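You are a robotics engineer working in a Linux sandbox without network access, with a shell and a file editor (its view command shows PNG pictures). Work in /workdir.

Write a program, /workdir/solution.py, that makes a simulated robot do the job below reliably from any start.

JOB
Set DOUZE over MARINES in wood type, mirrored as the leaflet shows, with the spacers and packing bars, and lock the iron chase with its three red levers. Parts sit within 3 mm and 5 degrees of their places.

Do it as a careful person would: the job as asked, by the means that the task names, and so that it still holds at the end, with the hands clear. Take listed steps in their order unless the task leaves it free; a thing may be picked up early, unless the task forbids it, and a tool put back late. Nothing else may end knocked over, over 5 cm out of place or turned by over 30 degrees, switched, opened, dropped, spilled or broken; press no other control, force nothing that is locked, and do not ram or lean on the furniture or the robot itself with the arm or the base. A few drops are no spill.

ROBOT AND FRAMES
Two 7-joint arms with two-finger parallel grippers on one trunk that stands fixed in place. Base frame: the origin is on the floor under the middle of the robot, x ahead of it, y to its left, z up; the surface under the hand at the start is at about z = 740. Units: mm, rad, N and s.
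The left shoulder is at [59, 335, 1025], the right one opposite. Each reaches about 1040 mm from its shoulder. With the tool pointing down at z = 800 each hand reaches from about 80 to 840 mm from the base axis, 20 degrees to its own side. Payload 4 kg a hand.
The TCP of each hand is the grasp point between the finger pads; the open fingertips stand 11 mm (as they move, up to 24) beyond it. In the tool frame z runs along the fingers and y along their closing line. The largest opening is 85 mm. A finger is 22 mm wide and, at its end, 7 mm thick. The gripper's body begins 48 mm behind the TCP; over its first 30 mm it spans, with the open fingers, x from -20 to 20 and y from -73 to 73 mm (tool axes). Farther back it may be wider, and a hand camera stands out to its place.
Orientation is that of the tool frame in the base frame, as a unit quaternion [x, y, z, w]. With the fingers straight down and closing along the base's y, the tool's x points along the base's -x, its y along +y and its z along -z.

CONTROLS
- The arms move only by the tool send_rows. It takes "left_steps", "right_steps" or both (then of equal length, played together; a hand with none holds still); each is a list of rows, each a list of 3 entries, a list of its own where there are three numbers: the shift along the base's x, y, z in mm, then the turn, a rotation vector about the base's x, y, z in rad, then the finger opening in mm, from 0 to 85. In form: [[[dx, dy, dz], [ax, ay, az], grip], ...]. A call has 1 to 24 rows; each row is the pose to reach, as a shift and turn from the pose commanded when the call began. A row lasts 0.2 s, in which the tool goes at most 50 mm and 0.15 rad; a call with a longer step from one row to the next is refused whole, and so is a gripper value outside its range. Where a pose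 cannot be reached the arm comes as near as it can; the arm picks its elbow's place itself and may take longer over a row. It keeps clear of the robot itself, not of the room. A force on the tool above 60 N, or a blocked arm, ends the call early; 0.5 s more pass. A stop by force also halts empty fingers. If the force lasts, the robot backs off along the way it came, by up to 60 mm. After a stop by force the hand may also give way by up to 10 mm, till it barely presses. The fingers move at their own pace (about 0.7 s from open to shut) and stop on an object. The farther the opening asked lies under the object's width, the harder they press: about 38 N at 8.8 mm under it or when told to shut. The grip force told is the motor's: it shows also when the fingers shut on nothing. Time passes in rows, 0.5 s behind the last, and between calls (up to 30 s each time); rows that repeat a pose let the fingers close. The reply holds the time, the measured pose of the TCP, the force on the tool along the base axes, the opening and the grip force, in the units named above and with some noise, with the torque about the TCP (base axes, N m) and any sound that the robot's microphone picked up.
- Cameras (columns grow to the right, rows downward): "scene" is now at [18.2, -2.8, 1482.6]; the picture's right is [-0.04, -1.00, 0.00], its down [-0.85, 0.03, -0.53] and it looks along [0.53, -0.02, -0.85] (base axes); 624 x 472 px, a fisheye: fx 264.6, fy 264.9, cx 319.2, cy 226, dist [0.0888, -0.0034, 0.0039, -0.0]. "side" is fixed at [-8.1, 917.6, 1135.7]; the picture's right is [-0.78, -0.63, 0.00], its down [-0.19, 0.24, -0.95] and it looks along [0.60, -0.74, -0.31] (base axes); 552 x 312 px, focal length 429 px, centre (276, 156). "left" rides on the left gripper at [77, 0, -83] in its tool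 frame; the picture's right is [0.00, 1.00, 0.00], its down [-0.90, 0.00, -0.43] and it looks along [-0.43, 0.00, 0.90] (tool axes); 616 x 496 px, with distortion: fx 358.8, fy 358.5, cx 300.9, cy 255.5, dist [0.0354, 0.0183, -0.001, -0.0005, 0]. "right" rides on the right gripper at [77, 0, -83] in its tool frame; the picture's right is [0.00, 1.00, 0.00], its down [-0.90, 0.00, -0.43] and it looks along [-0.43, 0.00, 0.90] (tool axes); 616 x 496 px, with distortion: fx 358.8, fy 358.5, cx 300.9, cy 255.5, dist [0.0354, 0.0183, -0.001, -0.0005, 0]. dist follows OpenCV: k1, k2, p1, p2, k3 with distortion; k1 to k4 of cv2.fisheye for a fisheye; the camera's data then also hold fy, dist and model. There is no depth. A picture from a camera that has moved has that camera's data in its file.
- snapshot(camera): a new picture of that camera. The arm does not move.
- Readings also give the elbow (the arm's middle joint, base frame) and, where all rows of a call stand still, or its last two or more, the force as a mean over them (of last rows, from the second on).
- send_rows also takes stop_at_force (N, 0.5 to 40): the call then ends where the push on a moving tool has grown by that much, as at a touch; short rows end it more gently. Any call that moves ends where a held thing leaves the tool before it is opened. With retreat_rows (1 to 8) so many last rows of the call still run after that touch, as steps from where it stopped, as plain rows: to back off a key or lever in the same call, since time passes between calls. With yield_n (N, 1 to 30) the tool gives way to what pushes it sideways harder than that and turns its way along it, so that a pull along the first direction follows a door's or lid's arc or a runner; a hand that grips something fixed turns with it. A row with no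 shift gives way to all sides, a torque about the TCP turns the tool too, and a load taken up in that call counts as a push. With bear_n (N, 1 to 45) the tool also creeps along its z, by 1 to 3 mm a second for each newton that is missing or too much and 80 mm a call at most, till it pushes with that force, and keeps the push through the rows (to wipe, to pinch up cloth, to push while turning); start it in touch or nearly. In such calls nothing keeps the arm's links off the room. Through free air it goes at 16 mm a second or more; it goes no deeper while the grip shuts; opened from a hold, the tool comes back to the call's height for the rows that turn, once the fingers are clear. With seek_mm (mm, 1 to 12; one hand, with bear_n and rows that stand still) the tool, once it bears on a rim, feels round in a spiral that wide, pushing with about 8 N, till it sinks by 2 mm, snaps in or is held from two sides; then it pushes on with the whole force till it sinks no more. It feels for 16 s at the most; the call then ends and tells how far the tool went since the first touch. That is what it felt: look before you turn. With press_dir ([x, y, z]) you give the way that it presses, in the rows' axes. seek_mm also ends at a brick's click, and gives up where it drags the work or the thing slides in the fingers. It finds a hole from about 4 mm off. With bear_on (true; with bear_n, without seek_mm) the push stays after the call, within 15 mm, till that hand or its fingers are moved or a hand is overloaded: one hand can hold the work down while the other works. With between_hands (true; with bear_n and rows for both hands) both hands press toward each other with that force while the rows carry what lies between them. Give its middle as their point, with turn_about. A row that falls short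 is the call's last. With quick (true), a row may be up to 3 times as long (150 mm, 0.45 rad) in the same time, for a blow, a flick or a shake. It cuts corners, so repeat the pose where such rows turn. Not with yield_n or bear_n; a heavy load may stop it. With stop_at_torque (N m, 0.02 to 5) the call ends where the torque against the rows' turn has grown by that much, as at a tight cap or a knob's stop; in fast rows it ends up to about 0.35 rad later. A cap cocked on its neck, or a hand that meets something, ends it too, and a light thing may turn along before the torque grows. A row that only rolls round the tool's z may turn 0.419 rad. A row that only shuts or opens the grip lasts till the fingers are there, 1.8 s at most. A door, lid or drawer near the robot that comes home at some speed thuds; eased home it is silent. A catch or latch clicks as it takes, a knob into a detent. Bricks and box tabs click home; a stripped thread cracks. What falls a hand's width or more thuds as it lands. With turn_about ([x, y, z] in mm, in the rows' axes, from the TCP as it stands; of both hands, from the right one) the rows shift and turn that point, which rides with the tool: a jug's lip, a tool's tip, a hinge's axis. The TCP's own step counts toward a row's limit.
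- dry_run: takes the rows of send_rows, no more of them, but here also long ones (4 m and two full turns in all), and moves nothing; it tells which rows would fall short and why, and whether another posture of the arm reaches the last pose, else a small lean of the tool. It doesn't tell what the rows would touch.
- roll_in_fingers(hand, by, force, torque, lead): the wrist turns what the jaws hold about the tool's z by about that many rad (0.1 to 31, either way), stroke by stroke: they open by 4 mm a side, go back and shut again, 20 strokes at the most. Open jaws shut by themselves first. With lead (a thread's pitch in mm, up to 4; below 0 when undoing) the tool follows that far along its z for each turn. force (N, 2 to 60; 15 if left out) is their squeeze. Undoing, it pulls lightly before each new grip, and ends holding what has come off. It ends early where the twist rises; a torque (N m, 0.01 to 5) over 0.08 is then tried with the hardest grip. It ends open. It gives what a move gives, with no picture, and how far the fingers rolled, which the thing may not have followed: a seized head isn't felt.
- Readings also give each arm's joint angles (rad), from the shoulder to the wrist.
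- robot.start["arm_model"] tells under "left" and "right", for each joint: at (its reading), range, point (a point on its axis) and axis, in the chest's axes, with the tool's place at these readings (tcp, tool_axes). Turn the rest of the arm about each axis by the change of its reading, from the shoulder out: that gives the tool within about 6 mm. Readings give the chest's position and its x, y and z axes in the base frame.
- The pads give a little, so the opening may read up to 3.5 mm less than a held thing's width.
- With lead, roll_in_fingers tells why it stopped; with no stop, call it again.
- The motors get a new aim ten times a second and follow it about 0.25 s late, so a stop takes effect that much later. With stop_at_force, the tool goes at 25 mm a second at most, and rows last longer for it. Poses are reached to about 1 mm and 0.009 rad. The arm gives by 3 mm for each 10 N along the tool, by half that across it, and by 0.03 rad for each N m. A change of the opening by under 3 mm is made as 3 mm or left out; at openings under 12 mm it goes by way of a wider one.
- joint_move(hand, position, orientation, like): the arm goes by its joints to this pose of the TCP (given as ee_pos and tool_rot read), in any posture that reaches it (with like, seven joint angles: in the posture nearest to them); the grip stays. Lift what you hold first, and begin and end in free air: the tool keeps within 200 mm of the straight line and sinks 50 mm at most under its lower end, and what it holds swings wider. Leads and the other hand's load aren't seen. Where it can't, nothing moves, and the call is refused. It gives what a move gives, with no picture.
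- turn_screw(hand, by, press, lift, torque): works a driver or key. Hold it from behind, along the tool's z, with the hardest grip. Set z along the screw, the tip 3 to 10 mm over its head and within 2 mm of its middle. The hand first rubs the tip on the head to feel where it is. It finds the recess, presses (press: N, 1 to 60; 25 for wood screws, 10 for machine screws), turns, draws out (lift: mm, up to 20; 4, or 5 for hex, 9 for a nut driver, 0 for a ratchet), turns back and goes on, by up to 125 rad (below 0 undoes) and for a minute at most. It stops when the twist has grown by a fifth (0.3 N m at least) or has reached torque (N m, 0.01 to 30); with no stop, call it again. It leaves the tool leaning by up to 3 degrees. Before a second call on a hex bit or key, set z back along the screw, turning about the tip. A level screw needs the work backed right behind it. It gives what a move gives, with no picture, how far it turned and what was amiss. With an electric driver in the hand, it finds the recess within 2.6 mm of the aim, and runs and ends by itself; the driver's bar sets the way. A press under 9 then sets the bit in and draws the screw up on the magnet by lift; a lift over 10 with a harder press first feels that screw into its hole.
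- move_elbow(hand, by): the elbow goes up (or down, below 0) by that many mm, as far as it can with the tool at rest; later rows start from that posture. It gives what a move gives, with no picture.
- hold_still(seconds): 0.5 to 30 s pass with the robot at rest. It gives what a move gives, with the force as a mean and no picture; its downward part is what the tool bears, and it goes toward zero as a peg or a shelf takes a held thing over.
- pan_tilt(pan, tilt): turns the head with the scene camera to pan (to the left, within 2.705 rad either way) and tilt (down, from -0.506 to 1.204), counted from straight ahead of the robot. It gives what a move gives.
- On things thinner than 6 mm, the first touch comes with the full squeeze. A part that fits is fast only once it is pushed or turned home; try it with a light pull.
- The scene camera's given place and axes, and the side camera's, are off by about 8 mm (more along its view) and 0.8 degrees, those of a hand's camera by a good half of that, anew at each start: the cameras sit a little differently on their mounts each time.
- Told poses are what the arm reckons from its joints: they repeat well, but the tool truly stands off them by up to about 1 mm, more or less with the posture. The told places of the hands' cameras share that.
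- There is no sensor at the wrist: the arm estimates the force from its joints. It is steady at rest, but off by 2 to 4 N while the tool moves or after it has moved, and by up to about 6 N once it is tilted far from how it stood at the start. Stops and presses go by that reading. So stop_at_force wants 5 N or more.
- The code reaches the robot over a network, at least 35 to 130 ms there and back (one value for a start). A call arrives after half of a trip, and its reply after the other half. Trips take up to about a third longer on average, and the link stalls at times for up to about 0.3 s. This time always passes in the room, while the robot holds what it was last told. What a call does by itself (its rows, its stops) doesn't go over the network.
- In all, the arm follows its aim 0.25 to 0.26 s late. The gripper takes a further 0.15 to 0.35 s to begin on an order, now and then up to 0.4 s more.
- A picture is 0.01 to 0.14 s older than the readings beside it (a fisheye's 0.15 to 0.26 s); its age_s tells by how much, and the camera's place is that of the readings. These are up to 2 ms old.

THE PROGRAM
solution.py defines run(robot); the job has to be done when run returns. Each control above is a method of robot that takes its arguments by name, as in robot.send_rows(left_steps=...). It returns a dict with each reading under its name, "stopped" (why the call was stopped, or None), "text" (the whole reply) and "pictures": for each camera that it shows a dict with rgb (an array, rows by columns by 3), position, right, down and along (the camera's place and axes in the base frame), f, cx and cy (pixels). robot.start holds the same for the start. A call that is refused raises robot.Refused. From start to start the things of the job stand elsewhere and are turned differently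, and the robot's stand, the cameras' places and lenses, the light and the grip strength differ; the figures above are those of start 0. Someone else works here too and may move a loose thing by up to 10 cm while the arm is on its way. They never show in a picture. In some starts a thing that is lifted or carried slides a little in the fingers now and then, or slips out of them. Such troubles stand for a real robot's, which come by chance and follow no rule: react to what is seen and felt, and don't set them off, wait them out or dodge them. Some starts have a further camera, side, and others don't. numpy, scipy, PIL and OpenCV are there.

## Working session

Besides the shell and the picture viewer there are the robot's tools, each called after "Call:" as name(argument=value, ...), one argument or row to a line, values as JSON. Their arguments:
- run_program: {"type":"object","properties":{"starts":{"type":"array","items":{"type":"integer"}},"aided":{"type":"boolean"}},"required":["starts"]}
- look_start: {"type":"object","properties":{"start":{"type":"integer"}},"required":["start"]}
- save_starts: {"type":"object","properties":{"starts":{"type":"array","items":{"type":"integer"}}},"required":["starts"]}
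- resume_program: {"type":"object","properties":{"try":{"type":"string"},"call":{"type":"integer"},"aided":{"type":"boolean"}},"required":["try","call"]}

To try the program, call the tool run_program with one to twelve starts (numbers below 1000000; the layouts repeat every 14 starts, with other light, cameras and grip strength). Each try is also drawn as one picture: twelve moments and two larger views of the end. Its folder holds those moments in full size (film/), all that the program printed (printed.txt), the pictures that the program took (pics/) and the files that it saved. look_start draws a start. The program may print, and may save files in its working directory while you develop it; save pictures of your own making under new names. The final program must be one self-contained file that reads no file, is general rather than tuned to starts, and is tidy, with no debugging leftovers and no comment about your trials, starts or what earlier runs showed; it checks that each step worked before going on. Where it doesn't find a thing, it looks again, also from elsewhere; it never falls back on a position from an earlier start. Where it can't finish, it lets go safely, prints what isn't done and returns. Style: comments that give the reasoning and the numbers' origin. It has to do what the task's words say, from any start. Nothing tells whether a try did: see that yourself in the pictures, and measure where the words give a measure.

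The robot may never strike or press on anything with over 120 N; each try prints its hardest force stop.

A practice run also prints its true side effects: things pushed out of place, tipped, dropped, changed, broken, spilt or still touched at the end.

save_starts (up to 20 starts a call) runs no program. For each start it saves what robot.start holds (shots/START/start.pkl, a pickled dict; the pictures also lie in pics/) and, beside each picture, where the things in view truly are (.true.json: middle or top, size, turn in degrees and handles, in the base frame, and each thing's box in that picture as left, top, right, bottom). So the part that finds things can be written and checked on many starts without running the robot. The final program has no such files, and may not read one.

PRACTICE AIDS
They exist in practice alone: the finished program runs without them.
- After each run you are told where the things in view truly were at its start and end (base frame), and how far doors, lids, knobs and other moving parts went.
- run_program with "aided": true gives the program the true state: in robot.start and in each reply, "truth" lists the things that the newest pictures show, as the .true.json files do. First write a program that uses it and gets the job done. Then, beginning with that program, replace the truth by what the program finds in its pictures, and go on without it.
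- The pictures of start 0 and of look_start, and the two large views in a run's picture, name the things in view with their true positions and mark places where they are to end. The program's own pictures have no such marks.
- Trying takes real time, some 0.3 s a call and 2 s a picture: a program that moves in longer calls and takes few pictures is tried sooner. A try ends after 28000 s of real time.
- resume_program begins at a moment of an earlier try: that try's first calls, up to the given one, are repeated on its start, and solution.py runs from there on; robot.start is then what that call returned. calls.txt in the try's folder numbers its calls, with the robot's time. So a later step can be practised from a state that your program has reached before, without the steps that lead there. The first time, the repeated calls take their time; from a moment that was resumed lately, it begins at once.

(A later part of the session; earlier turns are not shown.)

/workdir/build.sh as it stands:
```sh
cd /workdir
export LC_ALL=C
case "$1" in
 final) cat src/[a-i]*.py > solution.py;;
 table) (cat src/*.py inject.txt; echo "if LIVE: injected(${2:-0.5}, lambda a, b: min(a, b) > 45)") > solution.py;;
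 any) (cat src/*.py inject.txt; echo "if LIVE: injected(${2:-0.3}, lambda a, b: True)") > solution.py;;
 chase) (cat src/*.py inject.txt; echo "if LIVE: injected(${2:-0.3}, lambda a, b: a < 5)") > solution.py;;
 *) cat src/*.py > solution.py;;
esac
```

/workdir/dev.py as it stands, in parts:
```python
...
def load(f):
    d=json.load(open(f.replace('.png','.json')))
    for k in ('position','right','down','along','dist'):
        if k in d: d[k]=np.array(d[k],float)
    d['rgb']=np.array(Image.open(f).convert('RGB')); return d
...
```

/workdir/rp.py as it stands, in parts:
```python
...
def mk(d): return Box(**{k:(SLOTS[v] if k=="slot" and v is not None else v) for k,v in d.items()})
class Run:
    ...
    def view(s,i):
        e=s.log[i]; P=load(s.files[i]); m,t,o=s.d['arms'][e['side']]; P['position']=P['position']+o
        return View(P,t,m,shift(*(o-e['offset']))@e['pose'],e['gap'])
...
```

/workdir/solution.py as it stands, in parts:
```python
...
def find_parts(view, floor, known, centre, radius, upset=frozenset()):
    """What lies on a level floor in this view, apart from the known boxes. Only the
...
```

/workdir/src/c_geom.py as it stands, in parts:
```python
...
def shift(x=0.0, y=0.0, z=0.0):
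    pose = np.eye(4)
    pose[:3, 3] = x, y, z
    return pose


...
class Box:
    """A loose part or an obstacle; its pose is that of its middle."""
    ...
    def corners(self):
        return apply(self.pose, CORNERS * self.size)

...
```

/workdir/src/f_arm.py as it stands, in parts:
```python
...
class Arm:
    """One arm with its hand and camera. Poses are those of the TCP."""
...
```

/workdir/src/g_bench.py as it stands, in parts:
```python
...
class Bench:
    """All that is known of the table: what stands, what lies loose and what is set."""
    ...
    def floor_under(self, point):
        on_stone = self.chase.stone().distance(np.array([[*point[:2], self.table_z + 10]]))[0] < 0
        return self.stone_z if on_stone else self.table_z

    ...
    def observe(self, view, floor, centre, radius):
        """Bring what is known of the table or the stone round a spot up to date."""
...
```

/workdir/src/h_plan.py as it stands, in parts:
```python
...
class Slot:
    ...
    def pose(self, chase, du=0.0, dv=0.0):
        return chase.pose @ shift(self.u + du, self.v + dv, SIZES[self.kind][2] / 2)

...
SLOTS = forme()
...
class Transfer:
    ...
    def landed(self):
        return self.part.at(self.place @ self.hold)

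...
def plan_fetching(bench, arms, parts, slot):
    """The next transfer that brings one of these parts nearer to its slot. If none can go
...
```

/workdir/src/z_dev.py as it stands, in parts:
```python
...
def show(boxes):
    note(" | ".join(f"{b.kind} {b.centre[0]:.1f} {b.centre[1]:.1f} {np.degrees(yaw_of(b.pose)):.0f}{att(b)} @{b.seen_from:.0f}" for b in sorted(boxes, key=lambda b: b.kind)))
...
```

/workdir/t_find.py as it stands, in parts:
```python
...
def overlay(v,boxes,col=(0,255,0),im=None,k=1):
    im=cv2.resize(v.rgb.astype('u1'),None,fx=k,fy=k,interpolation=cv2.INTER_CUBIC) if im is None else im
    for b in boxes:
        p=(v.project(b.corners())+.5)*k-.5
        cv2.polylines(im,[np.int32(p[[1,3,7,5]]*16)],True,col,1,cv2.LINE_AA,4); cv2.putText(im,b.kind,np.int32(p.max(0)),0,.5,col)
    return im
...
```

```bash
cd /workdir && sed -n 331,620p src/i_job.py; cat src/z_dev.py; cat inject.txt; cat rp.py
```

```text
        if inward is not None:
            legs = [(shift(*inward * way + (CAM_HEIGHT + 2) * UP) @ place, step)
                    for way, step in ((-3, 4), (2, 1), (0, 1))] + legs
        self.travel(arm, self.aloft(arm, legs[0][0]))
        if transfer.holds:
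            arm.feel(8, *legs)
        if not transfer.holds:
            raise Setback(f"the {transfer.part.kind} slipped out")
        return arm.pose[2, 3] < place[2, 3] + 7

    def let_go(self, arm, opening, part):
        arm.set_grip(opening)
        arm.load = NO_LOAD
        self.bench.swap(None, part)
        self.focus = part.centre
        arm.move((raised(arm.pose, 26), 7))

    def carry(self, transfer, slot):
        """Take a part and set it down; if that fails, put it back."""
        origin, hold = transfer, self.take(transfer)
        arm, chase = transfer.arm, self.bench.chase
        try:
            if transfer.onward:
                hold, transfer = self.hand_over(transfer, hold), transfer.onward
            arm, landed = transfer.arm, transfer.landed
            among_cams = "bar" in slot.kind and self.bench.floor_under(landed.centre) == self.bench.stone_z
            inward = -chase.pose[:3, slot.slack().argmax()] if among_cams else None
            if not self.lower(transfer, landed.pose @ inverse(hold), inward):
                raise Setback("something lies where the part should go")
            if np.any(transfer.sidle):
                self.sidle(arm, landed.at(arm.pose @ hold), slot)
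        except Setback:
            self.focus = (arm.pose @ hold)[:3, 3]
            if transfer.holds and transfer is origin:
                self.lower(transfer, transfer.pick)
                self.let_go(arm, transfer.opening, transfer.part)
            raise
        missed = (arm.pose @ hold - landed.pose)[:2, 3]
        self.let_go(arm, transfer.release, landed.at(shift(*missed) @ landed.pose))

    def sidle(self, arm, part, slot):
        """Slide the held part over the stone until it touches what it is to lie against,
        on the side where no finger is in the way."""
        chase = self.bench.chase
        axis = int(abs(arm.pose[:3, 1] @ chase.pose[:3, 0]) > 0.7)
        way, direction = slot.error(chase, part)[0][axis], -chase.pose[:3, axis]
        start = raised(arm.pose, 0.5)
        arm.feel(7, (shift(*direction * (way + 1.5)) @ start, 1.2))
        # Let go under pressure, the part would spring away.
        arm.move((shift(*direction * -1.8) @ arm.pose, 1))

    def fetch(self, parts, slot):
        """Plan a transfer, check it by a close look just before, and carry it out."""
        transfer = plan_fetching(self.bench, self.arms, parts, slot)
        arm, part = transfer.arm, transfer.part
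        self.focus = part.centre
        self.travel(arm, raised(transfer.pick, HOVER), transfer.opening)
        view = arm.look()
        if Window(view, part).share_shown() < 0.9:
            view = self.look_at_parts(part)
        self.bench.observe(view, self.bench.floor_under(part.centre), part.centre, 110)
        seen = next((box for box in self.bench.loose if box.kind == part.kind and overlap(box, part)), None)
        if not seen or not (checked := self.refit(view, seen)):
            self.bench.swap(seen, None)
            raise Setback(f"the {part.kind} is not where it was")
        if part.kind in ("S", "Z") and checked.upright:
            checked = self.right_way_round(view, checked)
        if part.kind == slot.kind:
            parts = [checked]
        else:
            parts = [box for box in self.bench.loose if box.kind == slot.kind]
        self.carry(plan_fetching(self.bench, self.arms, parts, slot), slot)

    def push(self, part, direction, distance, overshoot):
        push = plan_push(self.bench, self.arms, part, direction, distance)
        if not push:
            return False
        arm, self.focus = push.arm, part.centre
        self.travel(arm, raised(push.start, LIFT - STONE_HEIGHT), SHUT)
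        if arm.feel(9, (raised(push.start, 5), 4), (push.start, 2)):
            raise Setback("the fingers met something on the way down")
        arm.feel(10, (shift(*direction * max(push.distance - 4, 1)) @ push.start, 3),
                 (shift(*direction * (push.distance + overshoot)) @ push.start, 1))
        gone = (arm.pose - push.start)[:3, 3] @ direction
        # Take the pressure off slowly and wholly before the fingers rise.
        back = shift(*-direction * (RUN_UP + 1)) @ arm.pose
        arm.move((back, 1.3), (back, 1), (raised(back, 26), 9))
        self.bench.swap(part, part.at(shift(*direction * min(gone - RUN_UP, distance)) @ part.pose))
        return True

    def measure(self, slots):
        """Look at the parts in these slots and note where they lie. Glare can spoil one
        picture, so a part counts as gone only after a second one from another side."""
        # Last set comes first: it is the likeliest to lie off, and it hides its neighbours.
        unseen = sorted((part for part in self.bench.parts if part.slot in slots),
                        key=lambda part: -SLOTS.index(part.slot))
        # Those that have been seen home before are given the benefit of some doubt.
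        for sidestep, least in ((0.0, 0.75), (2.0, 0.6)):
            view = self.look_at_parts(*unseen, sidestep=sidestep)
            unseen = [part for part in unseen
                      if not self.refit(view, part, least if len(slots) > 1 else FAIR_MATCH)]
            if not unseen:
                return [part for part in self.bench.parts if part.slot in slots]
        for part in unseen:
            self.bench.swap(part, None)
            self.focus = part.centre
        raise Setback(f"the {unseen[0].kind} is not where it was set")

    def close_up(self, slots):
        """Look and push by turns until the parts in these slots sit home. A push on the
        outermost part closes up those behind it too."""
        bench, chase = self.bench, self.bench.chase
        for pushes in range(5 + len(slots) // 3):
            faults = []
            for part in self.measure(slots):
                error, twist = part.slot.error(chase, part)
                # The measure is good to about 0.8 mm; after three pushes that is conceded.
                excess = (error + abs(twist) * np.divide(part.size[1::-1], 2) - part.slot.slack()
                          - 0.8 * (pushes >= 3))
                faults += [(excess[axis], part, axis, error) for axis in (0, 1) if excess[axis] > 0]
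            faults.sort(key=lambda fault: -fault[0])
            # Pressed home while still far off the other way, a part would pivot on a corner.
            if not any(self.push(part, -chase.pose[:3, axis], max(error[axis], 0),
                                 2.0 if error[1 - axis] < 6 else -1.0) for _, part, axis, error in faults):
                break
        # Where no finger gets in, the bars and the cams will close up a few mm more.
        stubborn = [part.slot for excess, part, _, _ in faults if excess > 4]
        self.stubborn.update(stubborn)
        bench.parts = [replace(part, slot=None) if part.slot in stubborn else
                       part.at(part.slot.pose(chase)) if part.slot in slots else part for part in bench.parts]
        if stubborn:
            self.focus = stubborn[0].pose(chase)[:3, 3]
            raise Setback(f"the {stubborn[0].kind} does not go home")

    def set_part(self, slot):
        """One step toward filling a slot."""
        bench = self.bench
        parts = [box for box in bench.loose if box.kind == slot.kind]
        for part in parts:
            if slot.within_pushing(bench.chase, part) and slot not in self.stubborn:
                bench.swap(part, replace(part, slot=slot))
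                return self.close_up([slot])
        self.stubborn.discard(slot)
        return self.fetch(parts, slot)

    def compose(self):
        """Fill the slots in their order. The whole forme is checked before each bar goes
        into its narrow place, after any setback, and at the end."""
        bench, setbacks, steps, checked = self.bench, Counter(), Counter(), None
        while True:
            missing = bench.open_slots()
            slot = missing[0] if missing else None
            steps[slot] += 1
            if setbacks[slot] > 8 or steps[slot] > 35:
                raise Stuck(f"the {slot.kind if slot else 'forme'} cannot be brought home")
            try:
                if lost := bench.note_losses():
                    self.search(lost[0])
                elif checked != len(missing) < len(SLOTS) and (not slot or "bar" in slot.kind or setbacks[slot]):
                    self.close_up(SLOTS)
                    checked = len(missing)
                elif slot:
                    self.set_part(slot)
                else:
                    return
            except Setback:
                setbacks[slot] += 1
                checked = None
                arm, goal = self.errand
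                arm.troubles.append(goal)
                self.recover()
                bench.note_losses()
                if self.focus is not None:
                    self.inspect(self.focus, 250, 200)

    # ------------------------------------------------------------------ locking

    def swing(self, index):
        """Push a lever round with the shut fingertips until it goes no further."""
        chase = self.bench.chase
        arm, pose_at = plan_swing(self.bench, self.arms, index)
        pivot = inverse(chase.lever_frame(index, 0))

        def arc(start, end):
            return [pose_at(angle) for angle in np.linspace(start, end, int(abs(end - start) / 0.09) + 2)[1:]]

        def reached():
            here, there = (complex(*apply(pivot, pose[:3, 3])[:2]) for pose in (arm.pose, pose_at(aim)))
            return aim + np.angle(here / there)
        aim = chase.turned[index] - 0.2         # 6 mm short of the lever
        self.travel(arm, raised(pose_at(aim), 35), SHUT)
        if arm.feel(9, (pose_at(aim), 3)):
            raise Setback("the fingers met something on the way down")
        # The arm gives by a degree for each 1.5 N, so it is aimed past the stop bit by bit.
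        for goal in LEVER_SWING + np.radians((-6, 2, 8, 14, 20, 26)):
            before = reached()
            stop = arm.play(arc(aim, goal), pose_at(aim), stop_at_force=40)
            aim = goal
            if stop:
                aim = reached()
            if stop or np.linalg.norm(arm.force) > 42 or (
                    reached() > LEVER_SWING - 0.1 and reached() - before < np.radians(1.6)):
                break
        arm.play(arc(aim, reached() - 0.2), pose_at(aim))

    def read_levers(self):
        chase = self.bench.chase
        levers = [chase.lever(index, turned) for index in range(len(LEVERS)) for turned in (0, 1, 2)]
        view = self.look_at_parts(*levers)
        chase.turned = [chase.read_lever(view, index) for index in range(len(LEVERS))]

    def lock(self):
        chase = self.bench.chase
        self.persist(3, self.read_levers)
        for index, _ in itertools.product(range(len(LEVERS)), range(4)):
            if not chase.locked(index):
                with contextlib.suppress(Stuck):
                    self.persist(1, self.swing, index)
                self.persist(3, self.read_levers)
        if not all(map(chase.locked, range(len(LEVERS)))):
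            raise Stuck("a lever does not go home")

    def proof(self):
        """A last look at the locked forme, against the task's 3 mm and 5 degrees."""
        for part in self.measure(SLOTS):
            error, twist = part.slot.error(self.bench.chase, part)
            if np.linalg.norm(error) > 3 or abs(twist) > np.radians(5):
                raise Stuck(f"the {part.kind} has moved in the locking")

    # --------------------------------------------------------------- after trouble

    def recover(self):
        """Get both hands empty and up, in a posture that can be planned from."""
        for arm in self.arms:
            if len(arm.load) and arm.gap > arm.grip + 3:
                arm.feel(8, (raised(arm.pose, self.bench.table_z - arm.pose[2, 3]), 3))
                arm.set_grip(arm.gap + RELEASE)
            # What has slipped out may lie on top of the type, right under the fingers.
            clear = self.aloft(arm, arm.pose, LIFT + 35 * bool(len(arm.load)))
            arm.load = NO_LOAD
            if apart(clear, arm.pose) > 1:
                arm.play(between(arm.pose, clear, 8))
            if arm.tangled:
                arm.untangle()

    def persist(self, tries, step, *arguments):
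        for attempt in range(tries):
            try:
                return step(*arguments)
            except Setback as why:
                self.recover()
                if attempt == tries - 1:
                    raise Stuck(str(why)) from why

    def withdraw(self):
        """Leave with both hands empty and clear of the work."""
        if self.bench:
            self.recover()
            for arm in self.arms:
                self.persist(2, self.park, arm)

    def left_to_do(self):
        slots = self.bench.open_slots() if self.bench else SLOTS
        levers = sum(not (self.bench and self.bench.chase.locked(index)) for index in range(len(LEVERS)))
        return f"not set: {', '.join(slot.kind for slot in slots) or 'none'}; levers open: {levers}"


def run(robot):
    job = Job(robot)
    try:
        job.survey(job.get_bearings())
        job.compose()
        job.lock()
        job.persist(2, job.proof)
        print("DOUZE over MARINES is set and the chase is locked.")
    except (Stuck, Setback, robot.Refused) as why:
        print(f"Not finished: {why} ({job.left_to_do()}).")
    try:
        job.withdraw()
    except (Stuck, Setback, robot.Refused) as why:
        print(f"A hand is not back at rest: {why}.")


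import pickle, time, os, copy, traceback
np.set_printoptions(precision=2, suppress=True, linewidth=160)
LIVE = 'run_path' in __name__
NOTES = open('notes.txt', 'w') if LIVE else __import__('sys').stdout
CALLS, LOG, JOB, SNAP = [0], [], [], {}
TEXTS = open('texts.txt' if LIVE else '/dev/null', 'w')
INJECT = None
#INJECT#
def note(*a):
    print(*[round(float(x), 2) if isinstance(x, (float, np.floating)) else x for x in a], f'#{len(LOG) - 1} c{CALLS[0]}', file=NOTES, flush=True)
def att(b): return '' if b.upright else ' ~' + str(b.pose[2, :3].round(1)) + str(b.pose[:2, 2].round(1))
def show(boxes):
    note(" | ".join(f"{b.kind} {b.centre[0]:.1f} {b.centre[1]:.1f} {np.degrees(yaw_of(b.pose)):.0f}{att(b)} @{b.seen_from:.0f}" for b in sorted(boxes, key=lambda b: b.kind)))
def hook(cls, name, before=None, after=None):
    f = getattr(cls, name)
    def g(self, *a, **k):
        if before: before(self, *a, **k)
        out = f(self, *a, **k)
        if after: after(self, out, *a, **k)
        return out
    setattr(cls, name, g)
def keep(x): return {k: (SLOTS.index(v) if k == "slot" and v else v) for k, v in vars(x).items()}
if LIVE:
    deg = lambda arm, p: np.degrees(arm.posture(p)[3:]).round()
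    hook(Arm, "look", after=lambda s, v: LOG.append(dict(side=s.side, pose=s.pose, gap=s.gap, offset=s.offset.copy(), mount=s.mount, tint=s.tint, told=v.told,
         parts=[keep(x) for x in JOB[0].bench.parts], upset=set(JOB[0].bench.upset))))
    hook(Job, "__init__", after=lambda s, o, r: JOB.append(s))
    hook(Setback, "__init__", before=lambda s, *a: note("SETBACK", *a))
    hook(Stuck, "__init__", before=lambda s, *a: note("STUCK", *a))
    hook(Job, "gauge", after=lambda s, p, arm: note(arm.side, arm.mount[:3, 3], rotation_vector(arm.mount) * 1000, p[:3, 3], np.degrees(yaw_of(p))))
    hook(Job, "compose", before=lambda s: show(s.bench.loose))
    hook(Job, "search", before=lambda s, k: note("  search", k), after=lambda s, o, k: show([b for b in s.bench.loose if b.kind in (k, "wood")]))
    hook(Job, "inspect", after=lambda s, o, spot, *a, **k: s.bench.upset and (note("  inspect", spot[:2].round(), o is not None), show([b for b in s.bench.loose if b.kind in s.bench.upset or b.kind == "wood"])))
    hook(Scene, "find", after=lambda s, o, kind, r: note("  HUNT", kind, s.spot.round(), "->", o[0].centre.round(1), o[0].pose[2, :3].round(2), "gain", float(o[1]), len(s.views)))
    hook(Job, "set_part", before=lambda s, slot: note("==", SLOTS.index(slot), slot.kind, max(a.reply["time_s"] for a in s.arms)))
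    hook(Job, "carry", before=lambda s, t, slot: note("  carry", t.part.kind + att(t.part), t.arm.side, "handover" if t.onward else "to", (t.onward or t).landed.centre.round(), att((t.onward or t).landed), t.cost, t.opening, deg(t.arm, t.pick), deg(t.arm, t.place)))
    hook(Job, "grip", after=lambda s, o, t: note("  gripped", t.arm.side, t.width, t.arm.gap, (t.arm.pose - t.pick)[:3, 3], t.arm.force))
    hook(Job, "lower", after=lambda s, o, t, place, *a: note("  landed", bool(t.arm.reply["stopped"]), (t.arm.pose - place)[:3, 3], t.arm.force, t.arm.gap))
    hook(Job, "push", after=lambda s, o, part, d, dist, over: note("  push", o, part.kind, d[:2], dist))
    def errs(s, parts, slots):
        note("  off", " | ".join("%s %.1f %.1f %.1f" % (p.kind[:5], *p.slot.error(s.bench.chase, p)[0], np.degrees(p.slot.error(s.bench.chase, p)[1])) for p in parts))
    hook(Job, "measure", after=errs)
    hook(Job, "read_levers", after=lambda s, o: note("  levers", np.degrees(s.bench.chase.turned)))
    hook(Arm, "play", after=lambda s, o, poses, aim=None, **k: aim is not None and note("  lever", s.side, s.force, o))
    _match = match
    def match(view, part, *a, **k):
        found, score = _match(view, part, *a, **k)
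        if __import__('sys')._getframe(1).f_code.co_name == "refit" and (score < 0.93 or not part.slot):
            note("  refit", part.kind + att(part), score, (found.centre - part.centre)[:2])
        return found, score

class Counted:
    def __init__(s, r): s.r, s.start, s.Refused = r, r.start, r.Refused
    def __getattr__(s, name):
        def call(**k):
            CALLS[0] += 1
            out = getattr(s.r, name)(**k)
            text = out.get("text", "")
            TEXTS.write(f"--- {CALLS[0]} {name} " + " ".join(f"{a}={b[-1] if a.endswith('steps') else b} ({len(b) if a.endswith('steps') else ''})" for a, b in k.items()) + "\n" + text + "\n"); TEXTS.flush()
            if (out.get("stopped") and "as was asked" not in out["stopped"]) or "sound" in text.lower() or "heard" in text.lower():
                note("    REPLY", out.get("stopped"), "|", [l for l in text.splitlines() if "sound" in l.lower() or "heard" in l.lower()])
            return out
        return call

_run = run
def run(robot):
    robot = Counted(robot); t0 = time.time()
    try:
        (INJECT or _run)(robot)
    except Exception as why:
        traceback.print_exc(file=NOTES); print("FAILED", repr(why))
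    finally:
        note("END real", time.time() - t0, "cpu", time.process_time())
        job = JOB[0]; b = job.bench
        pickle.dump(dict(log=LOG, chase=b.chase.pose, tall=[keep(x) for x in b.tall], loose=[keep(x) for x in b.loose],
                         arms={a.side: (a.mount, a.tint, a.offset) for a in job.arms}), open("log.pkl", "wb"))
def injected(p, where):
    rng = np.random.default_rng(); done = set(); _follow = Arm.follow
    def follow(self, poses):
        job = JOB[0]; fr = __import__('sys')._getframe
        if len(self.load) and fr(1).f_code.co_name == 'go' and len(poses) > 8:
            key = len(job.bench.open_slots())
            if key not in done:
                done.add(key)
                st = job.bench.chase.stone()
                far = lambda q: st.distance(np.c_[apply(q, self.load)[:, :2], np.full(len(self.load), 750)]).min()
                ks = [k for k in range(5, len(poses)) if where(far(poses[k]), far(poses[min(k + 1, len(poses) - 1)]))]
                if ks and rng.random() < (1 if key in (10, 2, 1) else p):
                    k = int(rng.choice(ks)); g = float(min(self.gap + 14, 85))
                    if k > 18: self.play(poses[:k - 15])
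                    seg = poses[(k - 15 if k > 18 else 0):k + 1]; last = self.pose; seg = seg + [seg[-1]] * 2
                    rows = [[(q - last)[:3, 3].tolist(), rotation_vector(q @ inverse(last)).tolist(), g if j >= len(seg) - 5 else float(self.grip)] for j, q in enumerate(seg)]
                    self.read(self.robot.send_rows(**{f"{self.side}_steps": rows})); self.grip = g
                    raise Setback("INJECTED DROP at %s" % self.pose[:3, 3].round())
        return _follow(self, poses)
    Arm.follow = follow
"""replay helpers"""
import glob,os
from t_find import *
def mk(d): return Box(**{k:(SLOTS[v] if k=="slot" and v is not None else v) for k,v in d.items()})
class Run:
        s.path=path; s.start=int(path.rstrip('/').split('start')[-1]); s.d=pickle.load(open(path+'/log.pkl','rb'))
        s.files=[f for f in sorted(glob.glob(path+'/pics/*.png'),key=lambda f:int(os.path.basename(f).split('_')[0])) if ('left' in f or 'right' in f) and '/000_' not in f]
        s.log=s.d['log']; s.chase=Chase(s.d['chase']); s.tall=[mk(b) for b in s.d.get('tall',[])]; s.loose=[mk(b) for b in s.d['loose']]
    def view(s,i):
        e=s.log[i]; P=load(s.files[i]); m,t,o=s.d['arms'][e['side']]; P['position']=P['position']+o
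        return View(P,t,m,shift(*(o-e['offset']))@e['pose'],e['gap'])
    def truth(s): return [t.at(shift(z=s.chase.pose[2,3]-760)@t.pose) for t in truth(s.start%14)]
```

```bash
cd /workdir && export OMP_NUM_THREADS=1 && sh build.sh && cat > t_tmp.py <<'E'
from rp import *
d=pickle.load(open('shots/0/start.pkl','rb'))
class R: start=d
arms=[Arm(R,'left'),Arm(R,'right')]
for p,i,k in (('018_start26',66,7),('018_start33',62,7)):
    r=Run('runs/'+p); B=Bench(r.chase,r.tall,[mk(b) for b in r.log[i]['parts']])
    show([b for b in B.loose if B.floor_under(b.centre)==B.stone_z])
    t=plan_fetching(B,arms,[b for b in B.loose if b.kind=='strip'],SLOTS[k]); print(t.part.kind,t.arm.side,t.cost,t.landed.centre)
E
python t_tmp.py; grep -n "search M\|HUNT\|STUCK\|INJ" runs/018_start29/notes.txt | head -30; cat t_show.py
```

```text
E 584.8 -45.8 -5 ~[0. 1. 0.][-0.1 -1. ] @268 #-1 c0
E right 0.27489504670468684 [ 529.72 -279.4   757.61]
E 593.9 -65.0 95 ~[-1.  0.  0.][-0.1  1. ] @293 #-1 c0
E right 0.29918431329598805 [ 413.99 -229.82  750.62]
8:SETBACK INJECTED DROP at [712. -46. 828.] #30 c84
38:SETBACK INJECTED DROP at [713. 154. 829.] #39 c142
74:SETBACK INJECTED DROP at [723.  97. 831.] #51 c225
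90:  HUNT Z [728.  97. 774.] -> [722.1  34.9 795.1] [-0.11 -0.02 -0.99] gain 365.65 3 #61 c248
109:SETBACK INJECTED DROP at [692.  43. 829.] #67 c288
125:  HUNT E [659. -26. 774.] -> [661.2 -23.1 775.3] [-0.7   0.   -0.72] gain 1086.24 3 #77 c312
163:SETBACK INJECTED DROP at [656.  91. 830.] #87 c396
186:SETBACK INJECTED DROP at [709.  10. 831.] #95 c431
189:  search M #96 c434
198:  HUNT M [715.   9. 774.] -> [726.1  22.5 794.1] [-0.02 -0.01 -1.  ] gain 50.68 3 #103 c450
201:  HUNT M [689.   0. 774.] -> [723.2  22.6 794.4] [ 0.15  0.01 -0.99] gain 39.22 3 #107 c461
202:  HUNT M [689. 140. 774.] -> [727.3  52.2 794.1] [ 0.02  0.01 -1.  ] gain 27.06 3 #110 c468
253:STUCK the M was not found #135 c521
from rp import *
r=Run('runs/'+sys.argv[1]); ims=[]
for i in map(int,sys.argv[2:]):
    v=r.view(i); im=overlay(v,[mk(b) for b in r.log[i+(i+1<len(r.log))]['parts'] if b['slot'] is None]); cv2.putText(im,str(i),(8,24),0,.8,(255,255,0),2); ims.append(im)
while len(ims)%2 and len(ims)>1: ims.append(ims[0]*0)
Image.fromarray(np.vstack([np.hstack(ims[k:k+2]) for k in range(0,len(ims),2)])).save('v/a.png')
```

```bash
cd /workdir && export OMP_NUM_THREADS=1 && cat > t_tmp.py <<'E'
from rp import *
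d=pickle.load(open('shots/0/start.pkl','rb'))
class R: start=d
arms=[Arm(R,'left'),Arm(R,'right')]
p,i,xy='018_start29',100,(805,9)
r=Run('runs/'+p); v=r.view(i); lf=r.tall[0]; r.tall[0]=Box('leaflet',lf.pose@shift(14),(lf.size[0]-28,*lf.size[1:]))
B=Bench(r.chase,r.tall,[mk(b) for b in r.log[i]['parts']]); B.upset=r.log[i]['upset']; t0=time.time()
print(B.upset, r.tall[0].corners().round())
B.observe(v,B.table_z,np.r_[xy,750],280); show(B.loose); print(time.time()-t0)
im=overlay(v,B.loose+[r.tall[0]]); Image.fromarray(im).save('v/a.png')
E
python t_tmp.py
```

```text
{'M', 'E'} [[1020. -203.  704.]
 [ 907. -204.  769.]
 [1015.  243.  704.]
 [ 903.  242.  769.]
 [1164. -202.  953.]
 [1051. -203. 1018.]
 [1159.  244.  953.]
 [1047.  243. 1018.]]
A 549.7 346.5 45 @209 | C 609.7 338.4 94 @210 | E 697.6 -415.6 -75 @245 | I 725.0 495.4 164 @264 | N 556.9 -183.1 -122 @335 | P 679.0 338.5 87 @198 | R 638.7 579.0 59 @294 | S 419.9 361.9 -132 @335 | long bar 475.1 -158.1 95 @300 | short bar 744.8 286.0 176 @209 #-1 c0
4.317804574966431
```

View /workdir/v/a.png

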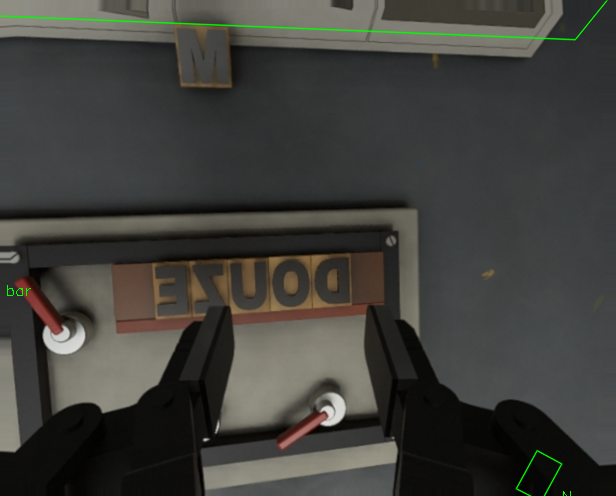

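```bash
cd /workdir && export OMP_NUM_THREADS=1 && cat > t_tmp.py <<'E'
from rp import *
import solution as S
import t_find
d=pickle.load(open('shots/0/start.pkl','rb'))
p,i,xy='018_start29',100,(805,9)
r=Run('runs/'+p); v=r.view(i); lf=r.tall[0]; r.tall[0]=Box('leaflet',lf.pose@shift(14),(lf.size[0]-28,*lf.size[1:]))
B=Bench(r.chase,r.tall,[mk(b) for b in r.log[i]['parts']]); B.upset=r.log[i]['upset']; t0=time.time()
G=find_parts.__globals__
_rl=G['read_letter']
def rl(view,x,y,floor,others=()):
    p,s=_rl(view,x,y,floor,others); print('  ink',x,y,p and p.kind,s); return p,s
G['read_letter']=rl
B.observe(v,B.table_z,np.r_[xy,750],280)
E
python t_tmp.py; cat t_find.py | head -30; cat t_obs.py; cat t_unm.py
```

```text
  ink 889.0 73.0 M 0.7087224125862122
  ink 896.0 62.0 N 0.5014693140983582
  ink 878.0 66.0 M 0.7132681012153625
  ink 878.0 80.0 M 0.7132681012153625
  ink 896.0 84.0 P 0.5142154097557068
  ink 903.0 73.0 R 0.4713935852050781
  ink 885.0 55.0 I 0.3240850865840912
  ink 885.0 91.0 I 0.3950933516025543
  ink 867.0 73.0 P 0.40015697479248047
  ink 909.0 61.0 None 0.0
  ink 909.0 85.0 None 0.0
  ink 871.0 55.0 E 0.4274357259273529
  ink 871.0 91.0 I 0.5425823330879211
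  ink 897.0 49.0 P 0.4054636061191559
  ink 897.0 97.0 P 0.43969491124153137
  ink 916.0 72.0 None 0.0
  ink 860.0 62.0 I 0.5223968029022217
  ink 889.0 73.0 M 0.7087224125862122
  ink 896.0 62.0 N 0.5014693140983582
  ink 878.0 66.0 M 0.7132681012153625
  ink 878.0 80.0 M 0.7132681012153625
  ink 896.0 84.0 P 0.5142154097557068
  ink 903.0 73.0 R 0.4713935852050781
  ink 885.0 55.0 I 0.3240850865840912
  ink 885.0 91.0 I 0.3950933516025543
  ink 867.0 73.0 P 0.40015697479248047
  ink 909.0 61.0 None 0.0
  ink 909.0 85.0 None 0.0
  ink 871.0 55.0 E 0.4274357259273529
  ink 871.0 91.0 I 0.5425823330879211
  ink 897.0 49.0 P 0.4054636061191559
  ink 897.0 97.0 P 0.43969491124153137
  ink 916.0 72.0 None 0.0
  ink 860.0 62.0 I 0.5223968029022217
import sys,time; from dev import load,json,pickle,Image,Rot
from solution import *
def tool_of(d,h):
    T=shift(*d[h+'_ee_pos']); T[:3,:3]=Rot.from_quat(d[h+'_tool_rot']).as_matrix(); return T
def kind(t):
    n=t['name']; return n.split()[1].upper() if n.startswith('letter') else {'blank':'spacer','thin':'strip','short':'short bar','long':'long bar'}[n.split()[0]]
def truth(s):
    return [lying(kind(t),*t['centre'][:2],740,np.radians(t['yaw']+(90 if kind(t)=='short bar' else 180))) for t in json.load(open(f'shots/{s}/pics/000_scene.true.json'))['things']]
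def overlay(v,boxes,col=(0,255,0),im=None,k=1):
    im=cv2.resize(v.rgb.astype('u1'),None,fx=k,fy=k,interpolation=cv2.INTER_CUBIC) if im is None else im
    for b in boxes:
        p=(v.project(b.corners())+.5)*k-.5
        cv2.polylines(im,[np.int32(p[[1,3,7,5]]*16)],True,col,1,cv2.LINE_AA,4); cv2.putText(im,b.kind,np.int32(p.max(0)),0,.5,col)
    return im
if __name__=='__main__':
  n=ok=0; ims=[]
  for s in list(range(14))+[14,15,28,29]:
    d=pickle.load(open(f'shots/{s}/start.pkl','rb')); T=truth(s); msg=[]
    for h in ('left','right'):
        v=View(d['pictures'][h],tool=tool_of(d,h)); t0=time.time(); F,S=find_parts(v,740)
        for t in T:
            if v.shows(t.corners()).all() and np.linalg.norm(t.centre-v.eye)<480:
                n+=1; c=[f for f in F if np.linalg.norm(f.centre-t.centre)<16]
                if not c: msg.append(f'miss {t.kind}@{np.linalg.norm(t.centre-v.eye):.0f}'); continue
                f=c[0]; e=np.degrees(wrap(yaw_of(f.pose)-yaw_of(t.pose)))
                if t.kind in 'IO' or t.kind not in GLYPHS: e=(e+90)%180-90
                if f.kind!=t.kind or abs(e)>5: msg.append(f'{t.kind}->{f.kind} {e:.0f}')
                else: ok+=1
        msg+=[f'extra {f.kind}' for f in F if f.kind not in ('C','P','long bar') and min(np.linalg.norm(f.centre-t.centre) for t in T)>16]
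        if s in (4,8,9): ims.append(overlay(v,S,(255,0,255),overlay(v,F))//(2-v.free[...,None]))
from rp import *
# t_obs.py run idx... : replay observe on the logged bench
r=Run('runs/'+sys.argv[1]); ims=[]
for i in map(int,sys.argv[2:]):
    v=r.view(i); e=r.log[i]; B=Bench(r.chase,r.tall,[mk(b) for b in e['parts']]); B.upset=e['upset']
    c=v.eye+v.pose[:3,2]*(B.table_z-v.eye[2])/v.pose[2,2]
    im=overlay(v,B.loose,(255,255,0)); old=list(B.parts); t0=time.time()
    if B.floor_under(c)>B.table_z or B.upset: B.observe(v,B.stone_z,c,280)
    B.observe(v,B.table_z,c,280)
    print(i,f'{time.time()-t0:.1f}s gone',[(b.kind,b.centre.round()) for b in old if b not in B.parts]); show([b for b in B.parts if b not in old])
    im=overlay(v,[b for b in B.parts if b not in old],im=im); im[v.free==0]//=2; ims.append(im)
while len(ims)%3 and len(ims)>3: ims.append(ims[0]*0)
im=np.vstack([np.hstack(ims[k:k+3]) for k in range(0,len(ims),3)]); Image.fromarray(im).save('v/a.png')
from rp import *
import re,collections
res=collections.defaultdict(list)
for p in sorted(glob.glob('runs/01[4567]_*')):
    L=open(p+'/notes.txt').read().splitlines(); r=Run(p)
    for x in L:
        if x.startswith('  off') and x.count('|')>=7:
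            i=int(re.search(r'#(\d+)',x)[1]); v=r.view(i); n=x.count('|')+1
            B=Bench(r.chase,r.tall,[replace(part_at(s.kind,s.pose(r.chase)),slot=s) for s in SLOTS[:n]])
            for b in B.parts:
                if b.kind in ('spacer','strip'):
                    W=Window(v,b,B.clutter(b)); f,s=match(v,b,B.clutter(b))
                    res[SLOTS.index(b.slot)].append((round(W.likeness(b.pose),2),round(s,2),round(float(np.linalg.norm(f.centre-b.centre)),1),p[5:],i,n))
for k,v in res.items():
    print(k,len(v),sorted(v)[:8]); print('   moved',sorted([x for x in v if x[2]>2.2 and x[1]>x[0]-0.03],key=lambda x:-x[2])[:8])
```

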